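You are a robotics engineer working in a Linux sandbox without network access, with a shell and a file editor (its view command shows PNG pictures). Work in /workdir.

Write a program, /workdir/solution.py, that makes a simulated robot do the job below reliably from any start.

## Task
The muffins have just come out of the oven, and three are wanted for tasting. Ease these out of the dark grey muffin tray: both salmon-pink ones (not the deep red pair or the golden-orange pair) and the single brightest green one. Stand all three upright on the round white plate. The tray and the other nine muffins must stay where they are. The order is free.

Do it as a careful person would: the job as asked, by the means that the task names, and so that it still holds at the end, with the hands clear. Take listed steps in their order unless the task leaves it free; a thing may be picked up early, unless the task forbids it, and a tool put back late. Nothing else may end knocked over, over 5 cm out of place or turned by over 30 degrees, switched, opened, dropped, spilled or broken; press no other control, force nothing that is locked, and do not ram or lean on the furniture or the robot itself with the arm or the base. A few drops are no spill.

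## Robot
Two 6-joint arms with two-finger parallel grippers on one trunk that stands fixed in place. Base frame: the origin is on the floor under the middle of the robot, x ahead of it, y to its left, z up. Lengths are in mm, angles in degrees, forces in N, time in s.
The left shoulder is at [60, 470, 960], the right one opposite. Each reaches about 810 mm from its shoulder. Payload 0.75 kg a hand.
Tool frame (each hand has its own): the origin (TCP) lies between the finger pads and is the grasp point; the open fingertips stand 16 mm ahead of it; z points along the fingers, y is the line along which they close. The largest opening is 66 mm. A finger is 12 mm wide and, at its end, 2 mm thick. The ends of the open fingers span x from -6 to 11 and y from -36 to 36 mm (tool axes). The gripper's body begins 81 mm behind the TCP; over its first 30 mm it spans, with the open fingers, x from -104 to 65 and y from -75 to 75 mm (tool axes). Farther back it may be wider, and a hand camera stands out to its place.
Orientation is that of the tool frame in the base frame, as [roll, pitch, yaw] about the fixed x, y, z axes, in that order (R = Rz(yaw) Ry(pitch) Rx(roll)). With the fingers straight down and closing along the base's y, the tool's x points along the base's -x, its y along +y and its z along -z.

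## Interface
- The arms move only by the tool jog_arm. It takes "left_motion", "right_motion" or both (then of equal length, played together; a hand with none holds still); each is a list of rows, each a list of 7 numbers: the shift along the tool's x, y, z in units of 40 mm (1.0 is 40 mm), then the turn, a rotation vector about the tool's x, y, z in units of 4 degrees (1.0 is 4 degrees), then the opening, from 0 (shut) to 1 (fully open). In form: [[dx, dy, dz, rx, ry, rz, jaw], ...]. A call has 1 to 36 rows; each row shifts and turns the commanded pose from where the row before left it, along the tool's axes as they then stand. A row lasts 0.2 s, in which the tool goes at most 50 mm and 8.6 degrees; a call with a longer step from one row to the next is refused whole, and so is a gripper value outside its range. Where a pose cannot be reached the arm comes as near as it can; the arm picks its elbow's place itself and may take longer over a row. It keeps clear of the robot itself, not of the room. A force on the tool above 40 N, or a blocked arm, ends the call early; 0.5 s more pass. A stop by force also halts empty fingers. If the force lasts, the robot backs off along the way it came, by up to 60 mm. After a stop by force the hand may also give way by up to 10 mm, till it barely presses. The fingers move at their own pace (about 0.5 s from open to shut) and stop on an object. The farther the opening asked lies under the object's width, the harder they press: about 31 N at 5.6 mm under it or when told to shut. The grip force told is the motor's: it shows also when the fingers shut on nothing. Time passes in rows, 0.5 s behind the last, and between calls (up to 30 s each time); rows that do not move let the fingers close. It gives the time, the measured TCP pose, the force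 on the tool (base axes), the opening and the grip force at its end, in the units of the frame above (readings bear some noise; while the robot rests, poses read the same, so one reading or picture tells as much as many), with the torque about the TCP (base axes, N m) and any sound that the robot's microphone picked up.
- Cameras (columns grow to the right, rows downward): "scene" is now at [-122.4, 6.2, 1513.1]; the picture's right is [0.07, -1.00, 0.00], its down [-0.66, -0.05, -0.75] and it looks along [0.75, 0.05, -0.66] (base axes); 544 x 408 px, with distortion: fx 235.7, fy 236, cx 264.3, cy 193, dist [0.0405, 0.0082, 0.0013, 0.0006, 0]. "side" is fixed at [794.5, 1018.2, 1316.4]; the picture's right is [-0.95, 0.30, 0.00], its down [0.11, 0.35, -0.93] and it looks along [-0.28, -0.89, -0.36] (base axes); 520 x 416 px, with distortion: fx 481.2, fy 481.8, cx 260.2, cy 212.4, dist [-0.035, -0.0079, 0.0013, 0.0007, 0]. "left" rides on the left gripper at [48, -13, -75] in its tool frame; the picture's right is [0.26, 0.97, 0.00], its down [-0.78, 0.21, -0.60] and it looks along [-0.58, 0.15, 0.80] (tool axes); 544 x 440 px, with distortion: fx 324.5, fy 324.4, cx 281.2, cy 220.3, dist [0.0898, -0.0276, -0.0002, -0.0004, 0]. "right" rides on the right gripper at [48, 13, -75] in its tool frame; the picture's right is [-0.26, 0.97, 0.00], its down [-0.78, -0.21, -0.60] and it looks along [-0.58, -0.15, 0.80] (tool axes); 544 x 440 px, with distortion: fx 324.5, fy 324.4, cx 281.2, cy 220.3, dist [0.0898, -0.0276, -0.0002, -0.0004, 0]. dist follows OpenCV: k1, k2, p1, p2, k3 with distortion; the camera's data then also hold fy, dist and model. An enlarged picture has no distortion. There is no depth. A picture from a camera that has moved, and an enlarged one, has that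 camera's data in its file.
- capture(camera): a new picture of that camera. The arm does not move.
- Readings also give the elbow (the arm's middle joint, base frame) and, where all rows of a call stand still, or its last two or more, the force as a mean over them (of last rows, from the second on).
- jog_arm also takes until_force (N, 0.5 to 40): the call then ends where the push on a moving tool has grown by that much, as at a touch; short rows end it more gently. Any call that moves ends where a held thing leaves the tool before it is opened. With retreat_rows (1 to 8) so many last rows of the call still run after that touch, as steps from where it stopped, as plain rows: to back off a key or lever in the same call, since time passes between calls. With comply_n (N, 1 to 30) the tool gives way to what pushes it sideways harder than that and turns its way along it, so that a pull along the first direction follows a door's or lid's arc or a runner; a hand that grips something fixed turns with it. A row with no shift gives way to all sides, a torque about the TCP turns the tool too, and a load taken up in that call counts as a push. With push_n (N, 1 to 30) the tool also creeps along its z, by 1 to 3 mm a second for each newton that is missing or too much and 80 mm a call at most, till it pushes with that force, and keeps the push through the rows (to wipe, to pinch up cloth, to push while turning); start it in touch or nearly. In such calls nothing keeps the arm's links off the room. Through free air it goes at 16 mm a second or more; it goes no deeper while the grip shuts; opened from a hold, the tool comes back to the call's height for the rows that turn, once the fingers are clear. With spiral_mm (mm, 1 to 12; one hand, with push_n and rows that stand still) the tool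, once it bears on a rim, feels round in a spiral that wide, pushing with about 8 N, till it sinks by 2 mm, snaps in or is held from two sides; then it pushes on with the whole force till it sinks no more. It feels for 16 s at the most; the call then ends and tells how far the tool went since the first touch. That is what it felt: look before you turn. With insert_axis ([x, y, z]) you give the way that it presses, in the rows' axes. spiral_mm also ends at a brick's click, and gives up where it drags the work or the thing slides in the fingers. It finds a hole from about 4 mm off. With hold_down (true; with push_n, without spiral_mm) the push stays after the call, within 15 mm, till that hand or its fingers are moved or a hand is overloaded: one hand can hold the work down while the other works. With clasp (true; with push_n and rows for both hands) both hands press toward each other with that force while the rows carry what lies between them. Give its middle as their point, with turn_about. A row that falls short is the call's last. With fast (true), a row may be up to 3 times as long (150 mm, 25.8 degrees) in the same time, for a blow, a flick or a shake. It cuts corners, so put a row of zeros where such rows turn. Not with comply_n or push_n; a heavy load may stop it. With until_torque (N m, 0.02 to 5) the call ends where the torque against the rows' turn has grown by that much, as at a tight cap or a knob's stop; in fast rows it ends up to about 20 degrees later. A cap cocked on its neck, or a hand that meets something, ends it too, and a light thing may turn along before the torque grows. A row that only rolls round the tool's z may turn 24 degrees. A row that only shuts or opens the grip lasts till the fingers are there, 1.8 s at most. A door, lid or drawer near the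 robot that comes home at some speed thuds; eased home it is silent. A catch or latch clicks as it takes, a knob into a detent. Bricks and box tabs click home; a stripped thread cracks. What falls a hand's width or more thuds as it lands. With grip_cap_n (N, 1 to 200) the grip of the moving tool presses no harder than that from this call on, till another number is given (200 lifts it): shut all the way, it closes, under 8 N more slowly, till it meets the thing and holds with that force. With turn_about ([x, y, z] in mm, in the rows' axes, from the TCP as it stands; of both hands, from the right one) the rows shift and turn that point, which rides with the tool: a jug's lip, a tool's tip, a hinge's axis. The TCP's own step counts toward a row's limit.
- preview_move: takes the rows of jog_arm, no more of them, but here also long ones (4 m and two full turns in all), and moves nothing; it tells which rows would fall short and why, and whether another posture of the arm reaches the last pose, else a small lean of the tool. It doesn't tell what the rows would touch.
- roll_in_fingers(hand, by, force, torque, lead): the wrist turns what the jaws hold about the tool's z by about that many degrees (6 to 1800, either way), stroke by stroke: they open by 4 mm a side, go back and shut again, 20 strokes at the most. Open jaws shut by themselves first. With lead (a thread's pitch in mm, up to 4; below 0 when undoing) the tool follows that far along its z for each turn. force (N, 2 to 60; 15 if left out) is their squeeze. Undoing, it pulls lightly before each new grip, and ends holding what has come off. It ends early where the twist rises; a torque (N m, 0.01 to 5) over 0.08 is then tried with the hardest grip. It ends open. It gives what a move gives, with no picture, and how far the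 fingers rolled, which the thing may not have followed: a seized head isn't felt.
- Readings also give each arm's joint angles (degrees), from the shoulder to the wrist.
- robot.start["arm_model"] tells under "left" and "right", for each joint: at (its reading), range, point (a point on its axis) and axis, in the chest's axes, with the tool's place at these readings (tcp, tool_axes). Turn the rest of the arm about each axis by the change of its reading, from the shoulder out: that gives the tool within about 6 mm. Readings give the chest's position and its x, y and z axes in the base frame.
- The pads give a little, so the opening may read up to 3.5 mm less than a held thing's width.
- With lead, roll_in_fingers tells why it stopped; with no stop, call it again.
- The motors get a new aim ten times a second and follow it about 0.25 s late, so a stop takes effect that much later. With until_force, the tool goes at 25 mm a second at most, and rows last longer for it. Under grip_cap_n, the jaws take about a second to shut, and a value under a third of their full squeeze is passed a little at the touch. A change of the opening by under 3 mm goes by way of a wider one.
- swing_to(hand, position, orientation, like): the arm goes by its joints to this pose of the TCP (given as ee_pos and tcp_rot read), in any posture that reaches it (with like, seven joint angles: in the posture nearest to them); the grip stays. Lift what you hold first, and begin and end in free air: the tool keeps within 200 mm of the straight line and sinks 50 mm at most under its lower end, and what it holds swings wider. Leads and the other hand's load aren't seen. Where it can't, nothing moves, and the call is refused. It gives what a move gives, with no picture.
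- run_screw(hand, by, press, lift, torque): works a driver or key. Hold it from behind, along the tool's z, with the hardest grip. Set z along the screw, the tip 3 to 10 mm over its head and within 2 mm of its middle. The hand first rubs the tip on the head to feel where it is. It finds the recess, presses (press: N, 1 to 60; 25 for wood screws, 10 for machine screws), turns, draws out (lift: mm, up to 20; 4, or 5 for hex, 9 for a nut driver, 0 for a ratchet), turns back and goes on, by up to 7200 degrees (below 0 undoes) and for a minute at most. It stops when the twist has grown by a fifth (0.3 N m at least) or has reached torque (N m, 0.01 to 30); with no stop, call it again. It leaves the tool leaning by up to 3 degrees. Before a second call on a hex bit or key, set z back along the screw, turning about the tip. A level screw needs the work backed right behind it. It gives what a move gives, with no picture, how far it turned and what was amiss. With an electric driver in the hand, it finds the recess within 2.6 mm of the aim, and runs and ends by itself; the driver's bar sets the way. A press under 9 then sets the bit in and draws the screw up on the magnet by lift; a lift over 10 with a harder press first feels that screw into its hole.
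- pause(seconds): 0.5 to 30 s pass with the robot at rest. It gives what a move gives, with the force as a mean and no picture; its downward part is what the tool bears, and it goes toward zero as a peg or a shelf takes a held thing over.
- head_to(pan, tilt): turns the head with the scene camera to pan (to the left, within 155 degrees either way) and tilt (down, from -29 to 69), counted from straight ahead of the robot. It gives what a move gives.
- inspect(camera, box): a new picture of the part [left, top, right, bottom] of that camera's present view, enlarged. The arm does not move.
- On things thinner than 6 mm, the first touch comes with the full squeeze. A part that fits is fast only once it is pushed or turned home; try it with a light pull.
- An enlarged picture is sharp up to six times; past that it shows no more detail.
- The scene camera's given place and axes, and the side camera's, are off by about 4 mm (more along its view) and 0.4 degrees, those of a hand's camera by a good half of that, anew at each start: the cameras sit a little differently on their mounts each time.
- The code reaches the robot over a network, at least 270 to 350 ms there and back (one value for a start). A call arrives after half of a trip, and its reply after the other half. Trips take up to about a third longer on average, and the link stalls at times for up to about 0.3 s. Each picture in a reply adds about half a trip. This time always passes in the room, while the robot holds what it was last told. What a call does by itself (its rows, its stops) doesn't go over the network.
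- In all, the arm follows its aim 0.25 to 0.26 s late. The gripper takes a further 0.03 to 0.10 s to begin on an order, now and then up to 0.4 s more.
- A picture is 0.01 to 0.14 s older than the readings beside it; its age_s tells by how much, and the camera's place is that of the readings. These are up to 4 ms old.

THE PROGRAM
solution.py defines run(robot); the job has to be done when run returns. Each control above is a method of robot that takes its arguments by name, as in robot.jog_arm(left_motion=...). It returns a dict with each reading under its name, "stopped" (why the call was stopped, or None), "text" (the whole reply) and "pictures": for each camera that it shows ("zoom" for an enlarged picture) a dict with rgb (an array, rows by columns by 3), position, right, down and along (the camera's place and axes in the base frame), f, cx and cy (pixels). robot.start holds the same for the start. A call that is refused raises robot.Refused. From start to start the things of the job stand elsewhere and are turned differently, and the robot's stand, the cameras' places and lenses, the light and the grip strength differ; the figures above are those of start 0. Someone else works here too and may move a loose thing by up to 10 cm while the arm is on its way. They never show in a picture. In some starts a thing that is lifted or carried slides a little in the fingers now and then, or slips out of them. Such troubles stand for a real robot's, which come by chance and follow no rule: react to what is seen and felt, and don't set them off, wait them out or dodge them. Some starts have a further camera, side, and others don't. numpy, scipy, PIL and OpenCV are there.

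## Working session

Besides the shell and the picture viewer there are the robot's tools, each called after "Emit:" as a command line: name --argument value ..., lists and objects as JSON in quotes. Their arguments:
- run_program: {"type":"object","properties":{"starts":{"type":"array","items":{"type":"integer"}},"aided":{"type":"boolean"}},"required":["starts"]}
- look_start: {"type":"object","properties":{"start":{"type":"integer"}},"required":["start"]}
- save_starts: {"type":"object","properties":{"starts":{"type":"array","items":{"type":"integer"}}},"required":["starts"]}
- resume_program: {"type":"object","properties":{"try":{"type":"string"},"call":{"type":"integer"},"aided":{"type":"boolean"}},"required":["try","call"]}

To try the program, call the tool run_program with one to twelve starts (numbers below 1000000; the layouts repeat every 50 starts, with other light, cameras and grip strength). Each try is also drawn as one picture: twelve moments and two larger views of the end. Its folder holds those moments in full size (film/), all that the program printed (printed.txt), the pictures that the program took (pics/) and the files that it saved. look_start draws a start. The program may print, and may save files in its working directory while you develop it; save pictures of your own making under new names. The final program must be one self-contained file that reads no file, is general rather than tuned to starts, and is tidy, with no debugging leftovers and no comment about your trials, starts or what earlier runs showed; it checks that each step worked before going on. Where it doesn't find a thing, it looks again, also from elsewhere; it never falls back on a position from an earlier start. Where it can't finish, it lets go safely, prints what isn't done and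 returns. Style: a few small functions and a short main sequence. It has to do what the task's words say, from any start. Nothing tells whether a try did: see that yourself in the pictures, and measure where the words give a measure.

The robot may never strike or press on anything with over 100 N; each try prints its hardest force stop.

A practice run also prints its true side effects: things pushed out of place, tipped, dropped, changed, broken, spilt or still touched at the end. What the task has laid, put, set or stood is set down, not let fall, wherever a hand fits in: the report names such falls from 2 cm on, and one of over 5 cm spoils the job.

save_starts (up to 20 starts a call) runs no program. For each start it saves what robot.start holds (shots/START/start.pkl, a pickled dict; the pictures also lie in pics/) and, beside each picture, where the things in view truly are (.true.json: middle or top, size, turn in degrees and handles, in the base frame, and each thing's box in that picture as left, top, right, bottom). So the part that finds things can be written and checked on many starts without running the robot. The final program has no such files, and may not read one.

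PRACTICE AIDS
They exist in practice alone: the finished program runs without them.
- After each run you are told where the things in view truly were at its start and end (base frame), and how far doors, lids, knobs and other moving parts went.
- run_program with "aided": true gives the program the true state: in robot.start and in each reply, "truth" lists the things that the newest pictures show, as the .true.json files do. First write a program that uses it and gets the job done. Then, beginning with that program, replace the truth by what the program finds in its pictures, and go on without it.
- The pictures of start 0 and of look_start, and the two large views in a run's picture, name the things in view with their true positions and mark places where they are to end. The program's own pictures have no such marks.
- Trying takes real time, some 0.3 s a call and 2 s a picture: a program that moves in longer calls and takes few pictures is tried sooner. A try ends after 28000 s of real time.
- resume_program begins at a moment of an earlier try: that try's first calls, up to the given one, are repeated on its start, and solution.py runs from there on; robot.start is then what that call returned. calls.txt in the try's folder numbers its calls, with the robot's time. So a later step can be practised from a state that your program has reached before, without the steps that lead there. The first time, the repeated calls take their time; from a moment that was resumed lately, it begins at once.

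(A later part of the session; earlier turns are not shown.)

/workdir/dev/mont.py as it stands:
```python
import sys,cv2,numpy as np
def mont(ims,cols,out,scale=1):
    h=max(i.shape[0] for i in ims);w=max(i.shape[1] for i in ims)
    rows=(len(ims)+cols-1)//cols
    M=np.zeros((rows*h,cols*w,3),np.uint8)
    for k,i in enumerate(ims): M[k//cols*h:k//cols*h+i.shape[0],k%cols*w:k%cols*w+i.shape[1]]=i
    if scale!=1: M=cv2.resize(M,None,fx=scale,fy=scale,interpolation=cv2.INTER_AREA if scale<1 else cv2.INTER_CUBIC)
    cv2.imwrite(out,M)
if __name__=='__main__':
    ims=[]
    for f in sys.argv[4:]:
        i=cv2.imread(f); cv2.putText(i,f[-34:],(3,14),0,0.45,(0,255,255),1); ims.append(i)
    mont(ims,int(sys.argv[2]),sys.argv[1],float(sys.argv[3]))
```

```bash
cd /workdir; cat > dev/base.py <<'E'
import numpy as np, cv2, pickle
from scipy.spatial.transform import Rotation as Rot
def rot_of(rpy): return Rot.from_euler('xyz',rpy,degrees=True).as_matrix()
def rpy_of(R): return Rot.from_matrix(R).as_euler('xyz',degrees=True)
DOWN=np.diag([-1.,1,-1])
def tool_rot(yaw,tilt,spin=0):
    return Rot.from_euler('ZY',[yaw,-tilt],degrees=True).as_matrix()@DOWN@Rot.from_euler('z',spin,degrees=True).as_matrix()
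def pose(r,h='left'): return np.array(r[h+'_ee_pos'],float),rot_of(r[h+'_tcp_rot'])
def rows_between(p0,R0,p1,R1,jaw,step=30,turn=6):
    rv=Rot.from_matrix(R0.T@R1).as_rotvec(degrees=True)
    n=int(max(1,np.ceil(np.linalg.norm(p1-p0)/step),np.ceil(np.linalg.norm(rv)/turn)))
    rows=[];R=R0
    for i in range(n):
        rows.append([*map(float,R.T@(p1-p0)/n/40),*map(float,rv/n/4),float(jaw)])
        R=R@Rot.from_rotvec(rv/n,degrees=True).as_matrix()
    return rows
def show(tag,r,h='left'):
    print(tag,'t',r['time_s'],r[h+'_ee_pos'],r[h+'_tcp_rot'],'F',r[h+'_contact_force'],'w',r[h+'_width'],'g',r[h+'_grip_force'],'q',r[h+'_joint angles'],r['stopped'])
E
cat > dev/e1.py <<'E'
def run(robot):
    r=robot.start
    T=r['truth']; print(T)
    things=T['things'] if isinstance(T,dict) else T
    pk=[np.array(t['centre']) for t in things if t['name']=='pink muffin']
    p,R=pose(r); log=[]
    def go(p1,R1,jaw=1,**k):
        nonlocal p,R
        p1=np.array(p1,float)
        r=robot.jog_arm(left_motion=rows_between(p,R,p1,R1,jaw),**k); p,R=p1,R1
        print('cmd',p1.round(1),rpy_of(R1).round(1),list(r['pictures'])); show('  ',r); log.append(r); return r
    r=go([300,470,1200],tool_rot(0,0)); print(r['text'])
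    r=robot.head_to(pan=38,tilt=35); print(r['text'])
    log.append(robot.capture(camera='left')); print(log[-1]['text'])
    go(pk[1]+[0,40,200],tool_rot(0,0)); log.append(robot.capture(camera='left'))
    go(pk[1]+[0,0,100],tool_rot(0,0)); log.append(robot.capture(camera='left'))
    go(pk[1]+[0,0,55],tool_rot(0,0)); log.append(robot.capture(camera='left'))
    log.append(robot.inspect(camera='left',box=[140,0,420,226]))
    log.append(robot.capture(camera='side'))
    log.append(robot.inspect(camera='side',box=[20,230,180,358]))
    log.append(robot.inspect(camera='scene',box=[210,130,330,220]))
    go(pk[1]+[0,0,55],tool_rot(0,0),0.5); go(p,R,0.5);log.append(robot.capture(camera='left'))
    go(pk[1]+[0,0,55],tool_rot(0,0),0); go(p,R,0);log.append(robot.capture(camera='left'))
    pickle.dump(log,open('log.pkl','wb'))
E
cat dev/base.py dev/e1.py > solution.py
```

```text
(no output)
```

Emit:
run_program --starts '[7]' --aided true

```text
start 7: the program ran to its end; ended at 19 s after 19 calls; force stops 0; side effects: none; picture: runs/004_start7/film.png
truly, at the start (base frame, mm): pink muffin middle [580.0, 505.0, 930.0]; plate top [441.0, 132.0, 946.0], turned -89.0 degrees; pink muffin middle [578.0, 587.0, 932.0]; bright green muffin middle [661.0, 590.0, 932.0]; wooden coaster middle [594.0, 316.0, 944.0], turned -94.0 degrees; cooker front right knob middle [427.0, 475.0, 825.0], turned to 0.0 degrees (shut 0.0, open 160.0); side plate middle [441.0, 132.0, 950.0], turned -89.0 degrees; lid middle [698.0, 301.0, 1118.0], turned -70.0 degrees; soda bottle middle [698.0, 301.0, 1031.0], turned -70.0 degrees; large burner cap middle [590.0, 557.0, 901.0], turned -90.0 degrees; large burner crown middle [590.0, 557.0, 892.0], turned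 -90.0 degrees; cooker back right knob middle [427.0, 565.0, 825.0], turned to 0.0 degrees (shut 0.0, open 160.0); pale green muffin middle [664.0, 507.0, 932.0]; red muffin middle [575.0, 671.0, 932.0]; muffin tin middle [659.0, 632.0, 925.0], turned -88.0 degrees; pan support middle [705.0, 564.0, 895.0], turned -90.0 degrees
truly, at the end (base frame, mm): pink muffin middle [580.0, 505.0, 930.0]; plate top [441.0, 132.0, 946.0], turned -89.0 degrees; pink muffin middle [578.0, 587.0, 932.0]; bright green muffin middle [661.0, 590.0, 932.0]; large burner cap middle [590.0, 557.0, 901.0], turned -90.0 degrees; large burner crown middle [590.0, 557.0, 892.0], turned -90.0 degrees; red muffin middle [575.0, 671.0, 932.0]; pale green muffin middle [664.0, 507.0, 932.0]; muffin tin middle [659.0, 632.0, 925.0], turned -88.0 degrees; cooker back right knob middle [427.0, 565.0, 825.0], turned to 0.0 degrees (shut 0.0, open 160.0); yellow muffin middle [658.0, 674.0, 932.0]; cooker front right knob middle [427.0, 475.0, 825.0], turned to 0.0 degrees (shut 0.0, open 160.0); pan support middle [705.0, 564.0, 895.0], turned -90.0 degrees; red muffin middle [571.0, 755.0, 931.0]; cooker oven dial middle [427.0, 700.0, 825.0], turned to 0.0 degrees (shut 0.0, open 260.0); orange muffin middle [745.0, 593.0, 932.0]
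truly, parts that move: cooker front right knob turns from 0 (shut) to 160 (open) degrees: 0 at the start, 0 to 0 on the way, 0 at the end; cooker back right knob turns from 0 (shut) to 160 (open) degrees: 0 at the start, 0 to 0 on the way, 0 at the end; cooker oven dial turns from 0 (shut) to 260 (open) degrees: 0 at the start, 0 to 0 on the way, 0 at the end
1, 0.2, 116.7, 0.2]
left_elbow: [38.5, 471.3, 1264.4]
right_ee_pos: [300.5, -470.1, 1158.4]
right_tcp_rot: [179.8, -0.4, -179.9]
right_contact_force: [-0.5, 0.4, -2.2]
right_ft_torque: [-0.09, -0.3, -0.08]
right_width: 66.2
right_grip_force: 0.0
right_joint angles: [-0.1, -19.2, 0.0, 90.7, 0.2, 108.9, -0.2]
right_elbow: [17.8, -471.9, 1263.1]
left joints allow a turn about the tool's z of: [170.0, -170.0]
chest position: [-0.0, 0.1, 959.9]
chest axes: [[1.0, 0.0, 0.0], [0.0, 1.0, 0.0], [0.0, 0.0, 1.0]]
head pan, tilt: [16.9, 36.4]
time_s: 3.5
left_ee_pos: [302.7, 469.9, 1195.2]
left_tcp_rot: [-179.8, -1.0, -179.7]
left_contact_force: [2.2, -1.3, -6.8]
left_ft_torque: [0.08, -0.4, 0.07]
left_width: 65.7
left_grip_force: 0.0
left_joint angles: [-0.2, -15.7, 0.0, 80.0, 0.3, 116.8, 0.1]
left_elbow: [38.5, 471.3, 1264.4]
right_ee_pos: [300.5, -470.3, 1158.4]
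right_tcp_rot: [179.9, -0.4, -179.9]
right_contact_force: [-1.6, -0.6, -1.4]
right_ft_torque: [0.06, 0.07, 0.04]
right_width: 66.2
right_grip_force: 0.0
right_joint angles: [-0.1, -19.2, 0.0, 90.7, 0.1, 108.9, -0.2]
right_elbow: [17.8, -471.9, 1263.1]
chest position: [-0.0, 0.1, 959.9]
chest axes: [[1.0, 0.0, 0.0], [0.0, 1.0, 0.0], [0.0, 0.0, 1.0]]
head pan, tilt: [37.9, 35.0]
taken
cmd [ 578.  627. 1132.] [180.   0. 180.] []
   t 6.6 [508.6, 589.5, 1149.3] [-179.7, 0.5, -179.7] F [-2.1, -1.0, 1.8] w 65.7 g 0.0 q [-15.1, 35.3, 0.0, 18.2, 0.5, 126.2, -14.6] None
cmd [ 578.  587. 1032.] [180.   0. 180.] []
   t 8.8 [513.6, 549.5, 1035.5] [-179.2, -1.5, -179.9] F [21.4, 4.4, 6.8] w 65.7 g 0.0 q [-10.2, 21.8, 0.0, 64.6, 0.5, 95.3, -10.0] None
cmd [578. 587. 987.] [180.   0. 180.] []
   t 10.6 [512.4, 549.0, 992.4] [-179.3, -1.3, -179.8] F [19.3, 4.3, 3.5] w 65.7 g 0.1 q [-10.1, 21.4, 0.0, 73.4, 0.5, 86.6, -9.9] None
cmd [578. 587. 987.] [180.   0. 180.] []
   t 14.2 [512.0, 548.7, 991.9] [-179.3, -1.3, -179.8] F [3.4, 1.6, -5.6] w 33.2 g 0.1 q [-10.1, 21.3, 0.0, 73.7, 0.5, 86.4, -9.9] None
cmd [578. 587. 987.] [180.   0. 180.] []
   t 15.2 [512.1, 548.6, 992.2] [-179.3, -1.2, -179.8] F [3.9, 0.6, -3.7] w 33.2 g 0.1 q [-10.1, 21.3, 0.0, 73.6, 0.5, 86.4, -9.9] None
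cmd [578. 587. 987.] [180.   0. 180.] []
   t 16.9 [512.0, 548.5, 992.5] [-179.3, -1.2, -179.8] F [11.2, 1.8, 0.7] w 0.0 g 25.5 q [-10.0, 21.3, 0.0, 73.6, 0.5, 86.4, -9.9] None
cmd [578. 587. 987.] [180.   0. 180.] []
   t 17.9 [512.0, 548.5, 992.6] [-179.3, -1.2, -179.8] F [11.2, 1.3, 0.2] w 0.0 g 25.9 q [-10.0, 21.3, 0.0, 73.6, 0.4, 86.4, -9.9] None
```

```bash
cd /workdir; ls runs/004_start7 runs/004_start7/pics; cat runs/004_start7/calls.txt | cut -c1-200; python3 -c "
import pickle
L=pickle.load(open('runs/004_start7/log.pkl','rb'))
print(L[1].keys()); print(L[2]['text']); print(L[2].keys())
"; python3 dev/mont.py dev/m1.png 3 1 $(ls runs/004_start7/pics/*.png | grep -v 000_)
```

```text
runs/004_start7:
calls.txt
film
film.png
log.pkl
pics
printed.txt
solution.py

runs/004_start7/pics:
000_left.json
000_left.png
000_right.json
000_right.png
000_scene.json
000_scene.png
000_side.json
000_side.png
003_left.json
003_left.png
006_left.json
006_left.png
008_left.json
008_left.png
010_left.json
010_left.png
011_zoom.json
011_zoom.png
012_side.json
012_side.png
014_zoom.json
014_zoom.png
015_zoom.json
015_zoom.png
018_left.json
018_left.png
022_left.json
022_left.png
1 1.9 s jog_arm
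2 3.5 s head_to
3 3.9 s capture
4 6.6 s jog_arm
5 7.0 s capture
6 8.8 s jog_arm
7 9.1 s capture
8 10.6 s jog_arm
9 10.9 s capture
10 11.4 s inspect
11 11.8 s capture
12 12.3 s inspect
13 12.8 s inspect
14 14.2 s jog_arm
15 15.2 s jog_arm
16 15.6 s capture
17 16.9 s jog_arm
18 17.9 s jog_arm
19 18.3 s capture
dict_keys(['stopped', 'text', 'taken', 'truth', 'pictures'])
time_s: 6.6
left_ee_pos: [508.6, 589.5, 1149.3]
left_tcp_rot: [-179.7, 0.5, -179.7]
left_contact_force: [-2.1, -1.0, 1.8]
left_ft_torque: [-0.04, 0.36, 0.09]
left_width: 65.7
left_grip_force: 0.0
left_joint angles: [-15.1, 35.3, 0.0, 18.2, 0.5, 126.2, -14.6]
left_elbow: [273.8, 529.3, 1174.3]
left hand out of reach, approached as far as the arm can: row 9 (row 9: joint 5 at its end (1 is at the shoulder); short by 20.0 mm and 0.0 degrees)
right_ee_pos: [300.5, -470.2, 1158.5]
right_tcp_rot: [179.9, -0.3, -179.9]
right_contact_force: [-0.9, -1.9, 0.2]
right_ft_torque: [0.07, 0.02, 0.05]
right_width: 66.2
right_grip_force: 0.0
right_joint angles: [-0.1, -19.2, 0.0, 90.7, 0.1, 108.9, -0.2]
right_elbow: [17.8, -471.9, 1263.1]
left joints allow a turn about the tool's z of: [160.0, -190.0]
chest position: [-0.0, 0.1, 959.9]
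chest axes: [[1.0, 0.0, 0.0], [0.0, 1.0, 0.0], [0.0, 0.0, 1.0]]
head pan, tilt: [37.9, 35.0]
dict_keys(['stopped', 'text', 'time_s', 'left_ee_pos', 'left_tcp_rot', 'left_contact_force', 'left_ft_torque', 'left_width', 'left_grip_force', 'left_joint angles', 'left_elbow', 'left hand out of reach, approached as far as the arm can', 'right_ee_pos', 'right_tcp_rot', 'right_contact_force', 'right_ft_torque', 'right_width', 'right_grip_force', 'right_joint angles', 'right_elbow', "left joints allow a turn about the tool's z of", 'chest position', 'chest axes', 'head pan, tilt', 'truth', 'pictures'])
```

View /workdir/dev/m1.png

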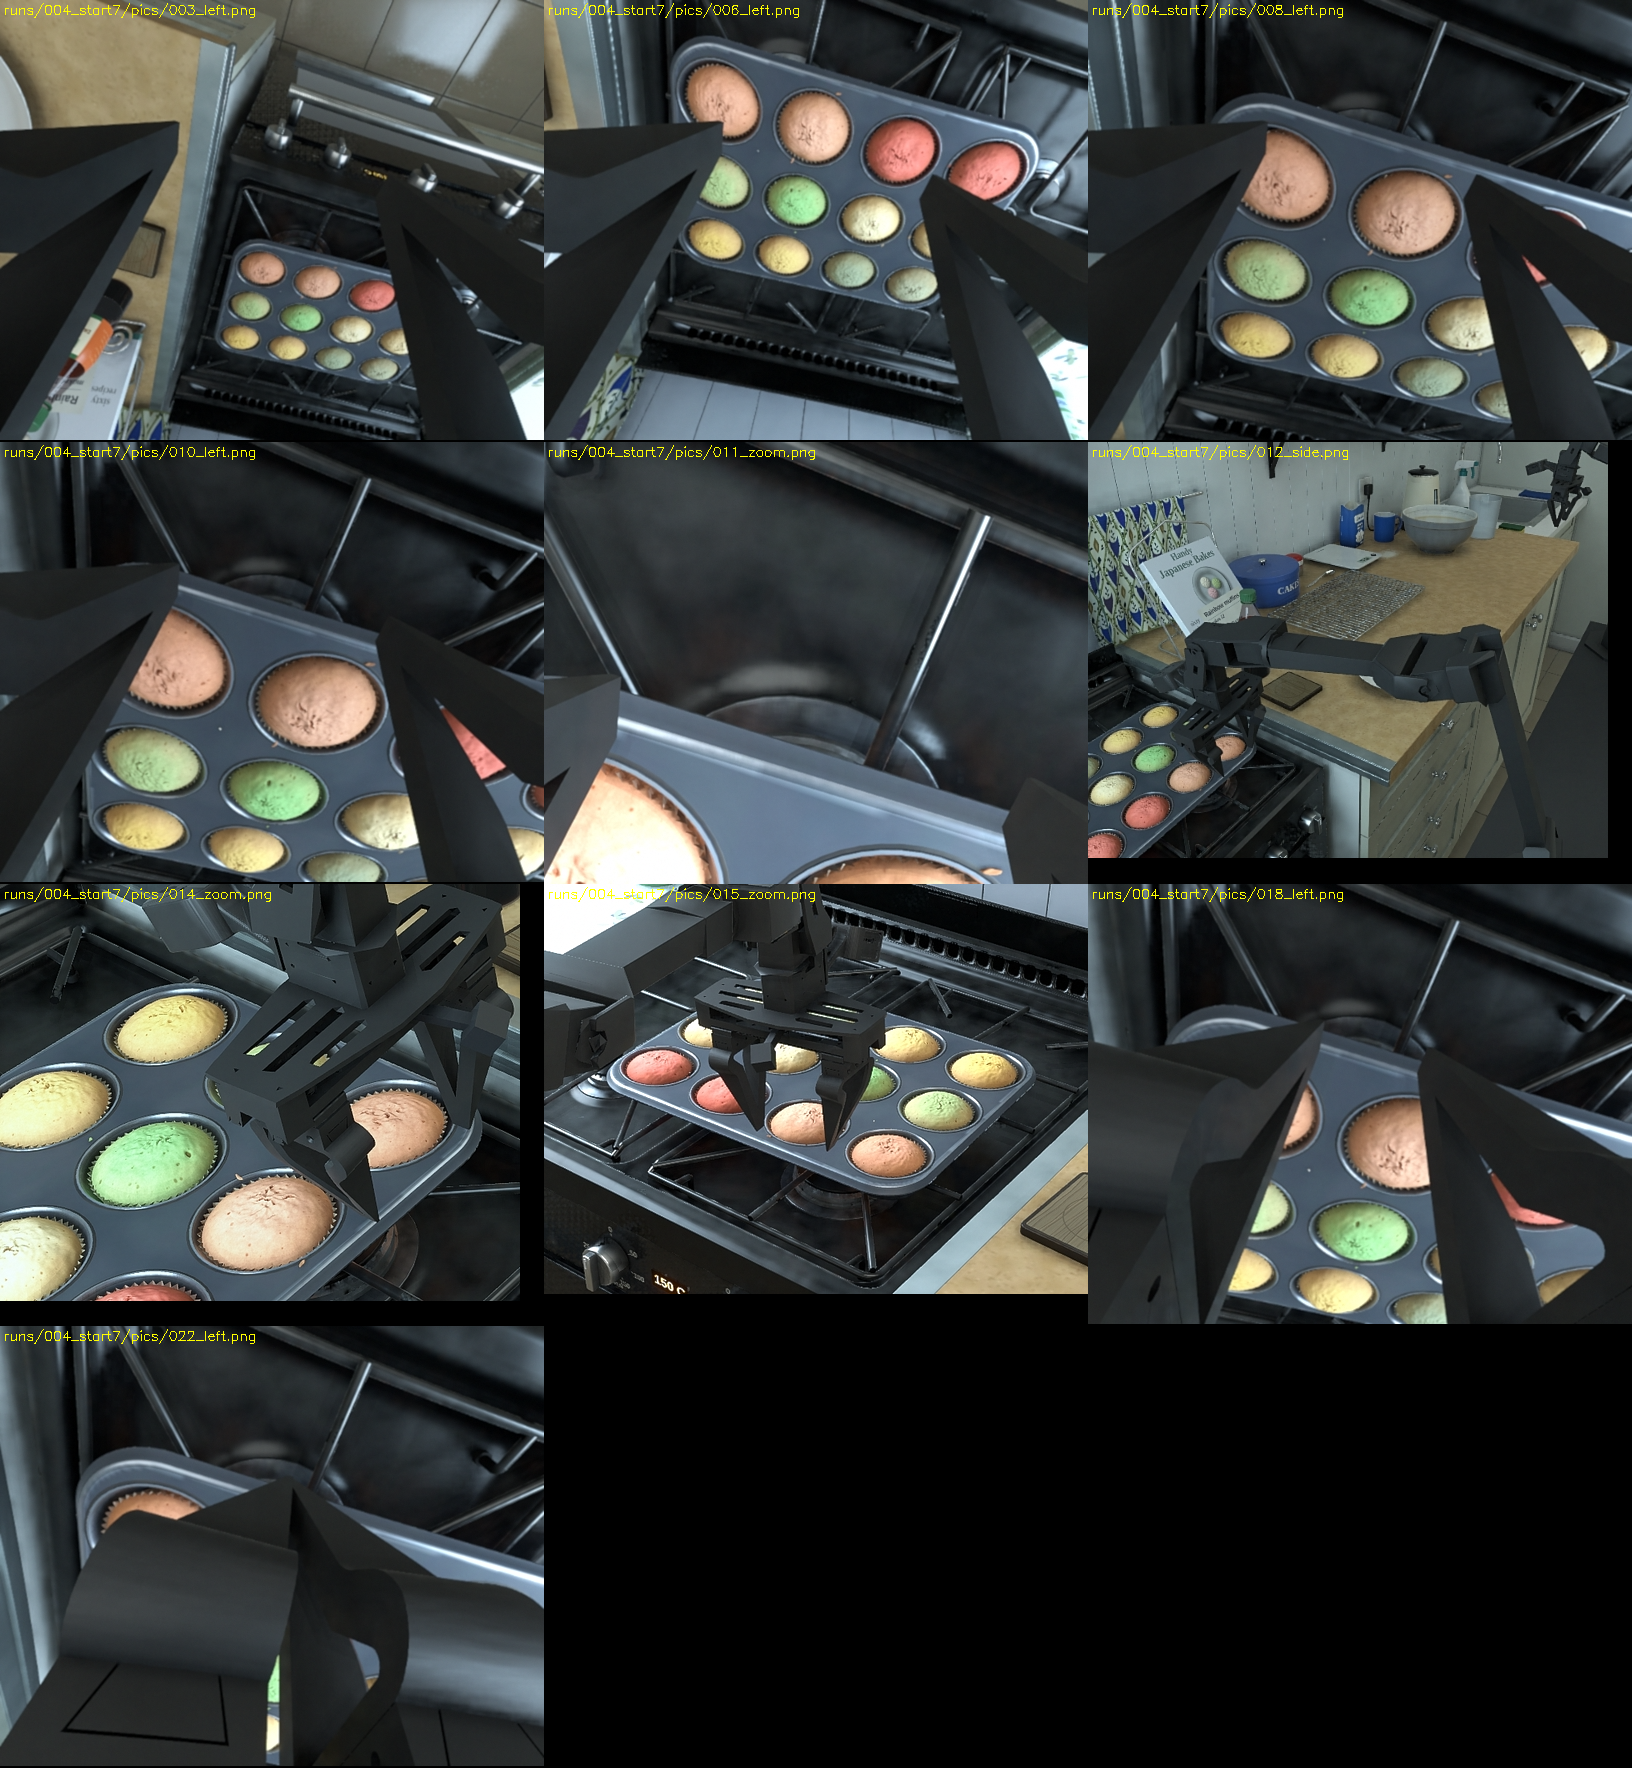

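```bash
cd /workdir; cat > dev/e2.py <<'E'
def run(robot):
    r=robot.start
    T=r['truth']
    things=T['things'] if isinstance(T,dict) else T
    pk=[np.array(t['centre']) for t in things if t['name']=='pink muffin']
    p,R=pose(r); log=[]
    def go(p1,R1,jaw=1,**k):
        nonlocal p,R
        p1=np.array(p1,float)
        r=robot.jog_arm(left_motion=rows_between(p,R,p1,R1,jaw),**k); p,R=p1,R1
        pm,Rm=pose(r)
        print('cmd',p1.round(1),'err',(pm-p1).round(1),Rot.from_matrix(Rm@R1.T).as_rotvec(degrees=True).round(1),r['left_contact_force'],r['left_joint angles'],r['stopped']); r['cmd']=(p,R); log.append(r); return r
    cap=lambda: log.append(robot.capture(camera='left'))
    R0=tool_rot(13,10)
    go([440,560,1100],R0); cap()
    go(pk[1]+[0,0,120],R0); cap()
    go(pk[1]+[0,0,80],R0); cap()
    go(pk[1]+[0,0,60],R0); cap()
    for ax in (1,0,2):
        for s in [1]*6+[-1]*6:
            d=np.zeros(3); d[ax]=s*1.5
            go(p+d,R0)
        cap()
    go(pk[1]+[0,0,48],R0); cap()
    log.append(robot.inspect(camera='left',box=[140,0,420,226]))
    pickle.dump(log,open('log.pkl','wb'))
E
cat dev/base.py dev/e2.py > solution.py
```

```text
(no output)
```

Emit:
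run_program --starts '[7]' --aided true

```text
start 7: the program ran to its end; ended at 49 s after 50 calls; force stops 0; side effects: none; picture: runs/005_start7/film.png
truly, at the start (base frame, mm): pink muffin middle [580.0, 505.0, 930.0]; plate top [441.0, 132.0, 946.0], turned -89.0 degrees; pink muffin middle [578.0, 587.0, 932.0]; bright green muffin middle [661.0, 590.0, 932.0]; wooden coaster middle [594.0, 316.0, 944.0], turned -94.0 degrees; cooker front right knob middle [427.0, 475.0, 825.0], turned to 0.0 degrees (shut 0.0, open 160.0); side plate middle [441.0, 132.0, 950.0], turned -89.0 degrees; lid middle [698.0, 301.0, 1118.0], turned -70.0 degrees; soda bottle middle [698.0, 301.0, 1031.0], turned -70.0 degrees; large burner cap middle [590.0, 557.0, 901.0], turned -90.0 degrees; large burner crown middle [590.0, 557.0, 892.0], turned -90.0 degrees; cooker back right knob middle [427.0, 565.0, 825.0], turned to 0.0 degrees (shut 0.0, open 160.0); pale green muffin middle [664.0, 507.0, 932.0]; red muffin middle [575.0, 671.0, 932.0]; muffin tin middle [659.0, 632.0, 925.0], turned -88.0 degrees; pan support middle [705.0, 564.0, 895.0], turned -90.0 degrees
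truly, at the end (base frame, mm): pink muffin middle [580.0, 505.0, 930.0]; plate top [441.0, 132.0, 946.0], turned -89.0 degrees; pink muffin middle [578.0, 587.0, 932.0]; bright green muffin middle [661.0, 590.0, 932.0]; large burner cap middle [590.0, 557.0, 901.0], turned -90.0 degrees; large burner crown middle [590.0, 557.0, 892.0], turned -90.0 degrees; red muffin middle [575.0, 671.0, 932.0]; muffin tin middle [659.0, 632.0, 925.0], turned -88.0 degrees; yellow muffin middle [658.0, 674.0, 932.0]; pale green muffin middle [664.0, 507.0, 932.0]; pan support middle [705.0, 564.0, 895.0], turned -90.0 degrees; red muffin middle [571.0, 755.0, 931.0]; orange muffin middle [745.0, 593.0, 932.0]; yellow muffin middle [654.0, 757.0, 932.0]; olive green muffin middle [742.0, 677.0, 932.0]; orange muffin middle [748.0, 510.0, 932.0]
truly, parts that move: cooker front right knob turns from 0 (shut) to 160 (open) degrees: 0 at the start, 0 to 0 on the way, 0 at the end; cooker back right knob turns from 0 (shut) to 160 (open) degrees: 0 at the start, 0 to 0 on the way, 0 at the end; cooker oven dial turns from 0 (shut) to 260 (open) degrees: 0 at the start, 0 to 0 on the way, 0 at the end
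 err [-1.7  0.2  1.3] [-0.5 -0.   0.1] [-21.8, -5.1, -6.9] [-12.7, 30.6, 0.0, 59.0, 0.5, 80.6, 0.3] None
cmd [585.5 587.  992. ] err [0.1 0.2 1.2] [-0.5 -0.   0.1] [-9.1, -1.5, -0.8] [-12.7, 30.6, 0.0, 59.0, 0.5, 80.6, 0.3] None
cmd [584. 587. 992.] err [ 0.1 -0.5 -2.3] [-0.6  0.4  0.1] [9.3, 1.7, 5.6] [-12.7, 30.6, 0.0, 59.6, 0.5, 80.4, 0.3] None
cmd [582.5 587.  992. ] err [ 0.9 -0.5 -3.8] [-0.6  0.6  0.1] [11.2, 2.7, 6.1] [-12.7, 30.6, 0.0, 59.8, 0.5, 80.3, 0.3] None
cmd [581. 587. 992.] err [ 0.7 -1.1 -7.6] [-0.8  1.1  0.1] [15.2, 3.5, 5.9] [-12.7, 30.6, 0.0, 60.6, 0.5, 80.1, 0.4] None
cmd [579.5 587.  992. ] err [  0.7  -1.  -11.4] [-0.8  1.4  0.1] [19.4, 3.6, 4.7] [-12.7, 30.6, 0.0, 61.3, 0.4, 79.8, 0.4] None
cmd [578. 587. 992.] err [  1.4  -1.3 -13.1] [-0.9  1.6  0.1] [21.2, 4.1, 4.5] [-12.7, 30.5, 0.0, 61.7, 0.4, 79.6, 0.4] None
cmd [578.  587.  993.5] err [  1.2  -1.2 -14.9] [-0.9  1.6  0.1] [9.2, 1.3, -0.9] [-12.7, 30.5, 0.0, 61.8, 0.4, 79.6, 0.4] None
cmd [578. 587. 995.] err [  0.3  -1.4 -16.2] [-0.9  1.8  0.1] [-2.8, -0.4, -7.3] [-12.7, 30.5, 0.0, 61.7, 0.4, 79.8, 0.4] None
cmd [578.  587.  996.5] err [  0.   -1.3 -17. ] [-1.   1.9  0.1] [-3.2, -1.0, -7.4] [-12.7, 30.5, 0.0, 61.7, 0.4, 80.0, 0.4] None
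cmd [578. 587. 998.] err [  0.7  -1.  -15. ] [-0.9  1.6  0.1] [-6.2, -1.2, -7.0] [-12.8, 30.4, 0.0, 61.0, 0.4, 80.4, 0.3] None
cmd [578.  587.  999.5] err [  0.5  -1.1 -15.4] [-0.9  1.8  0.1] [-3.4, -1.3, -7.6] [-12.8, 30.4, 0.0, 60.8, 0.4, 80.8, 0.3] None
cmd [ 578.  587. 1001.] err [  0.7  -1.  -14.9] [-0.9  1.6  0.1] [-2.4, -1.7, -6.0] [-12.8, 30.4, 0.0, 60.5, 0.4, 80.9, 0.3] None
cmd [578.  587.  999.5] err [  0.8  -0.9 -13. ] [-0.9  1.6  0.1] [9.1, 1.5, -1.3] [-12.8, 30.4, 0.0, 60.5, 0.4, 80.9, 0.3] None
cmd [578. 587. 998.] err [  1.5  -0.7 -11.5] [-0.8  1.4  0.1] [15.7, 3.6, 4.5] [-12.8, 30.4, 0.0, 60.5, 0.4, 80.7, 0.3] None
cmd [578.  587.  996.5] err [ 1.6 -0.7 -9.9] [-0.8  1.3  0.1] [12.0, 2.3, 3.0] [-12.8, 30.3, 0.0, 60.5, 0.4, 80.7, 0.3] None
cmd [578. 587. 995.] err [  1.4  -0.7 -11.2] [-0.8  1.3  0.2] [18.4, 4.6, 5.4] [-12.8, 30.3, 0.0, 61.1, 0.4, 80.2, 0.3] None
cmd [578.  587.  993.5] err [  1.   -0.8 -10.8] [-0.8  1.4  0.2] [19.4, 4.0, 3.3] [-12.8, 30.3, 0.0, 61.4, 0.4, 80.0, 0.3] None
cmd [578. 587. 992.] err [  1.2  -0.5 -10. ] [-0.8  1.3  0.2] [18.4, 4.9, 4.7] [-12.8, 30.3, 0.0, 61.6, 0.4, 79.7, 0.3] None
cmd [578. 587. 980.] err [ 0.2 -0.7 -9.8] [-0.8  1.3  0.2] [17.5, 3.2, 3.6] [-12.8, 30.2, 0.0, 63.9, 0.4, 77.4, 0.4] None
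```

```bash
cd /workdir; head -24 runs/005_start7/printed.txt; python3 dev/mont.py dev/m1.png 3 1 $(ls runs/005_start7/pics/*.png | grep -v 000_)
```

```text
cmd [ 440.  560. 1100.] err [-4.2 -2.2  1.6] [-0.4  0.4 -0.2] [-12.3, -3.8, -5.5] [-13.4, -0.8, 0.0, 83.6, 0.4, 87.7, -0.5] None
cmd [ 578.  587. 1052.] err [-2.5 -0.4  0. ] [-0.5  0.1  0.1] [-21.7, -4.8, -9.5] [-12.9, 29.7, 0.0, 49.2, 0.5, 91.3, 0.2] None
cmd [ 578.  587. 1012.] err [ 0.8  0.5 -2.3] [-0.7  0.7  0.2] [12.1, 3.6, 4.7] [-12.9, 29.8, 0.0, 57.2, 0.5, 83.9, 0.2] None
cmd [578. 587. 992.] err [ 0.9  0.7 -1.6] [-0.6  0.6  0.2] [10.8, 4.3, 5.3] [-12.9, 29.7, 0.0, 61.0, 0.5, 80.1, 0.3] None
cmd [578.  588.5 992. ] err [ 1.2 -0.8 -2.6] [-0.7  0.7  0.2] [7.8, 1.8, 4.9] [-12.9, 29.7, 0.0, 61.2, 0.5, 79.9, 0.3] None
cmd [578. 590. 992.] err [ 1.  -1.5 -2.8] [-0.7  0.7  0.2] [9.6, 0.8, 4.1] [-13.0, 29.7, 0.0, 61.3, 0.5, 79.9, 0.1] None
cmd [578.  591.5 992. ] err [ 0.7 -1.8 -3. ] [-0.7  0.7  0.1] [8.7, 1.7, 4.9] [-13.2, 29.7, 0.0, 61.3, 0.5, 79.8, -0.1] None
cmd [578. 593. 992.] err [ 0.2 -1.7 -3.3] [-0.6  0.7  0.1] [9.6, 0.7, 5.2] [-13.3, 29.7, 0.0, 61.3, 0.5, 79.8, -0.2] None
cmd [578.  594.5 992. ] err [-0.2 -2.1 -3.2] [-0.6  0.7  0.1] [-4.6, -1.3, -0.6] [-13.5, 29.7, 0.0, 61.3, 0.5, 79.8, -0.3] None
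cmd [578. 596. 992.] err [-0.4 -1.6 -3.4] [-0.6  0.7  0.1] [-4.1, -2.5, -0.5] [-13.7, 29.7, 0.0, 61.3, 0.5, 79.8, -0.6] None
cmd [578.  594.5 992. ] err [-0.3 -0.1 -3.4] [-0.5  0.6  0.2] [-2.2, -0.3, 1.9] [-13.7, 29.7, 0.0, 61.3, 0.5, 79.8, -0.6] None
cmd [578. 593. 992.] err [-0.3  0.1 -3.3] [-0.5  0.6  0.1] [3.8, 0.7, 2.3] [-13.6, 29.7, 0.0, 61.3, 0.5, 79.8, -0.5] None
cmd [578.  591.5 992. ] err [ 0.1  0.7 -3.3] [-0.6  0.7  0.1] [4.0, 2.4, 3.5] [-13.4, 29.7, 0.0, 61.3, 0.5, 79.8, -0.4] None
cmd [578. 590. 992.] err [ 0.1  0.  -4.5] [-0.7  0.8  0.1] [11.2, 3.1, 5.1] [-13.2, 29.7, 0.0, 61.6, 0.5, 79.7, -0.2] None
cmd [578.  588.5 992. ] err [-0.1  1.2 -5.2] [-0.7  0.8  0.1] [12.2, 3.7, 4.3] [-13.2, 29.7, 0.0, 61.7, 0.5, 79.6, -0.2] None
cmd [578. 587. 992.] err [ 0.1  1.2 -6.3] [-0.7  1.   0.1] [13.7, 4.0, 6.0] [-13.0, 29.7, 0.0, 61.9, 0.5, 79.5, 0.0] None
cmd [579.5 587.  992. ] err [-1.6  0.4 -6.5] [-0.7  1.   0.1] [-5.7, -1.0, -2.7] [-12.9, 29.7, 0.0, 61.9, 0.5, 79.5, 0.1] None
cmd [581. 587. 992.] err [-2.3  0.2 -5.3] [-0.7  0.7  0.1] [-15.3, -2.4, -7.2] [-12.9, 29.7, 0.0, 61.7, 0.5, 79.5, 0.2] None
cmd [582.5 587.  992. ] err [-2.5 -0.2 -2.7] [-0.6  0.5  0.1] [-17.8, -3.3, -6.4] [-12.8, 29.7, 0.0, 61.2, 0.5, 79.7, 0.2] None
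cmd [584. 587. 992.] err [-2.1  0.1  0.5] [-0.5  0.1  0.1] [-20.8, -4.4, -5.5] [-12.8, 29.8, 0.0, 60.4, 0.5, 80.0, 0.3] None
cmd [585.5 587.  992. ] err [-2.2 -0.2  0.3] [-0.5  0.1  0.1] [-22.2, -5.1, -6.2] [-12.8, 30.2, 0.0, 59.9, 0.5, 80.2, 0.3] None
cmd [587. 587. 992.] err [-1.7  0.2  1.3] [-0.5 -0.   0.1] [-21.8, -5.1, -6.9] [-12.7, 30.6, 0.0, 59.0, 0.5, 80.6, 0.3] None
cmd [585.5 587.  992. ] err [0.1 0.2 1.2] [-0.5 -0.   0.1] [-9.1, -1.5, -0.8] [-12.7, 30.6, 0.0, 59.0, 0.5, 80.6, 0.3] None
cmd [584. 587. 992.] err [ 0.1 -0.5 -2.3] [-0.6  0.4  0.1] [9.3, 1.7, 5.6] [-12.7, 30.6, 0.0, 59.6, 0.5, 80.4, 0.3] None
```

View /workdir/dev/m1.png

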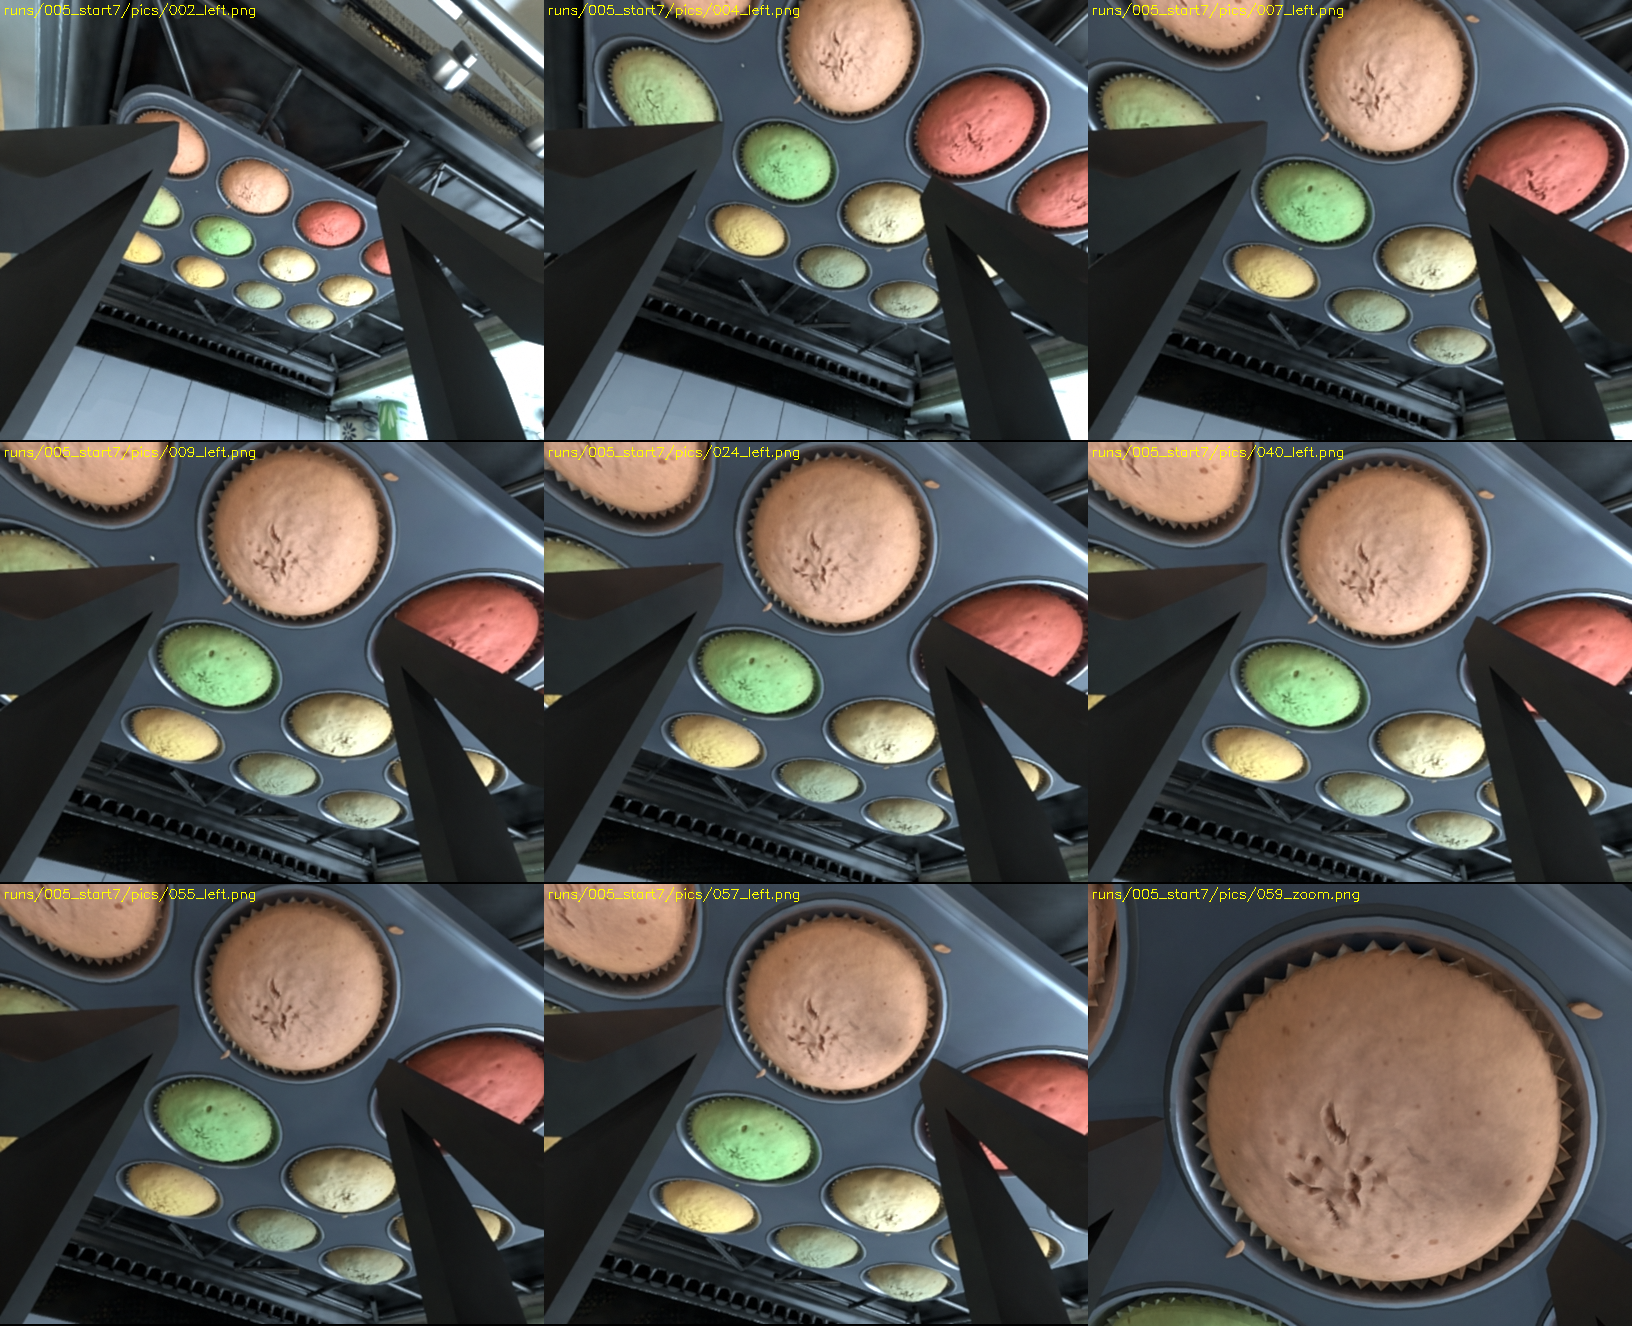

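```bash
cd /workdir; cat > dev/f1.py <<'E'
import sys; sys.path.insert(0,'dev')
from base import *
from mont import mont
ims=[]
for s in [0,1,2,3,4,5,6,8,9]:
    d=pickle.load(open(f'shots/{s}/start.pkl','rb')); c=d['pictures']['left']
    p,R=pose(d)
    print(s,(R.T@(c['position']-p)).round(2),(R.T@c['right']).round(3),(R.T@c['down']).round(3),(R.T@c['along']).round(3),c['cx'],c['cy'],c['f'],c['fy'],c['dist'],d['left_width'])
    ims.append((255*(c['rgb'][...,::-1]/255.)**0.55).astype(np.uint8))
mont(ims,3,'dev/m1.png')
E
python3 dev/f1.py
```

```text
0 [ 47.4  -12.81 -75.69] [0.256 0.967 0.001] [-0.775  0.206 -0.598] [-0.578  0.152  0.802] 281.2 220.3 324.5 324.4 [ 0.0898 -0.0276 -0.0002 -0.0004  0.    ] 65.9
1 [ 47.51 -12.39 -75.7 ] [0.255 0.967 0.002] [-0.775  0.205 -0.598] [-0.578  0.151  0.802] 281.2 220.3 324.5 324.4 [ 0.0898 -0.0276 -0.0002 -0.0004  0.    ] 66.0
2 [ 47.56 -12.34 -75.68] [ 0.256  0.967 -0.   ] [-0.775  0.205 -0.598] [-0.578  0.153  0.802] 281.2 220.3 324.5 324.4 [ 0.0898 -0.0276 -0.0002 -0.0004  0.    ] 65.8
3 [ 47.93 -12.91 -75.41] [ 0.257  0.966 -0.   ] [-0.776  0.206 -0.597] [-0.577  0.154  0.803] 281.2 220.3 324.5 324.4 [ 0.0898 -0.0276 -0.0002 -0.0004  0.    ] 66.2
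4 [ 48.   -12.54 -75.76] [0.256 0.967 0.001] [-0.776  0.206 -0.596] [-0.577  0.152  0.803] 281.2 220.3 324.5 324.4 [ 0.0898 -0.0276 -0.0002 -0.0004  0.    ] 65.9
5 [ 47.73 -12.41 -75.7 ] [ 0.256  0.967 -0.   ] [-0.776  0.205 -0.596] [-0.576  0.153  0.803] 281.2 220.3 324.5 324.4 [ 0.0898 -0.0276 -0.0002 -0.0004  0.    ] 65.9
6 [ 47.81 -11.95 -75.65] [0.257 0.967 0.   ] [-0.775  0.206 -0.598] [-0.578  0.153  0.801] 281.2 220.3 324.5 324.4 [ 0.0898 -0.0276 -0.0002 -0.0004  0.    ] 65.7
8 [ 47.83 -13.07 -75.26] [0.256 0.967 0.   ] [-0.775  0.205 -0.598] [-0.578  0.153  0.802] 281.2 220.3 324.5 324.4 [ 0.0898 -0.0276 -0.0002 -0.0004  0.    ] 66.0
9 [ 47.97 -12.56 -75.61] [ 0.258  0.966 -0.001] [-0.776  0.207 -0.596] [-0.575  0.154  0.803] 281.2 220.3 324.5 324.4 [ 0.0898 -0.0276 -0.0002 -0.0004  0.    ] 66.1
```

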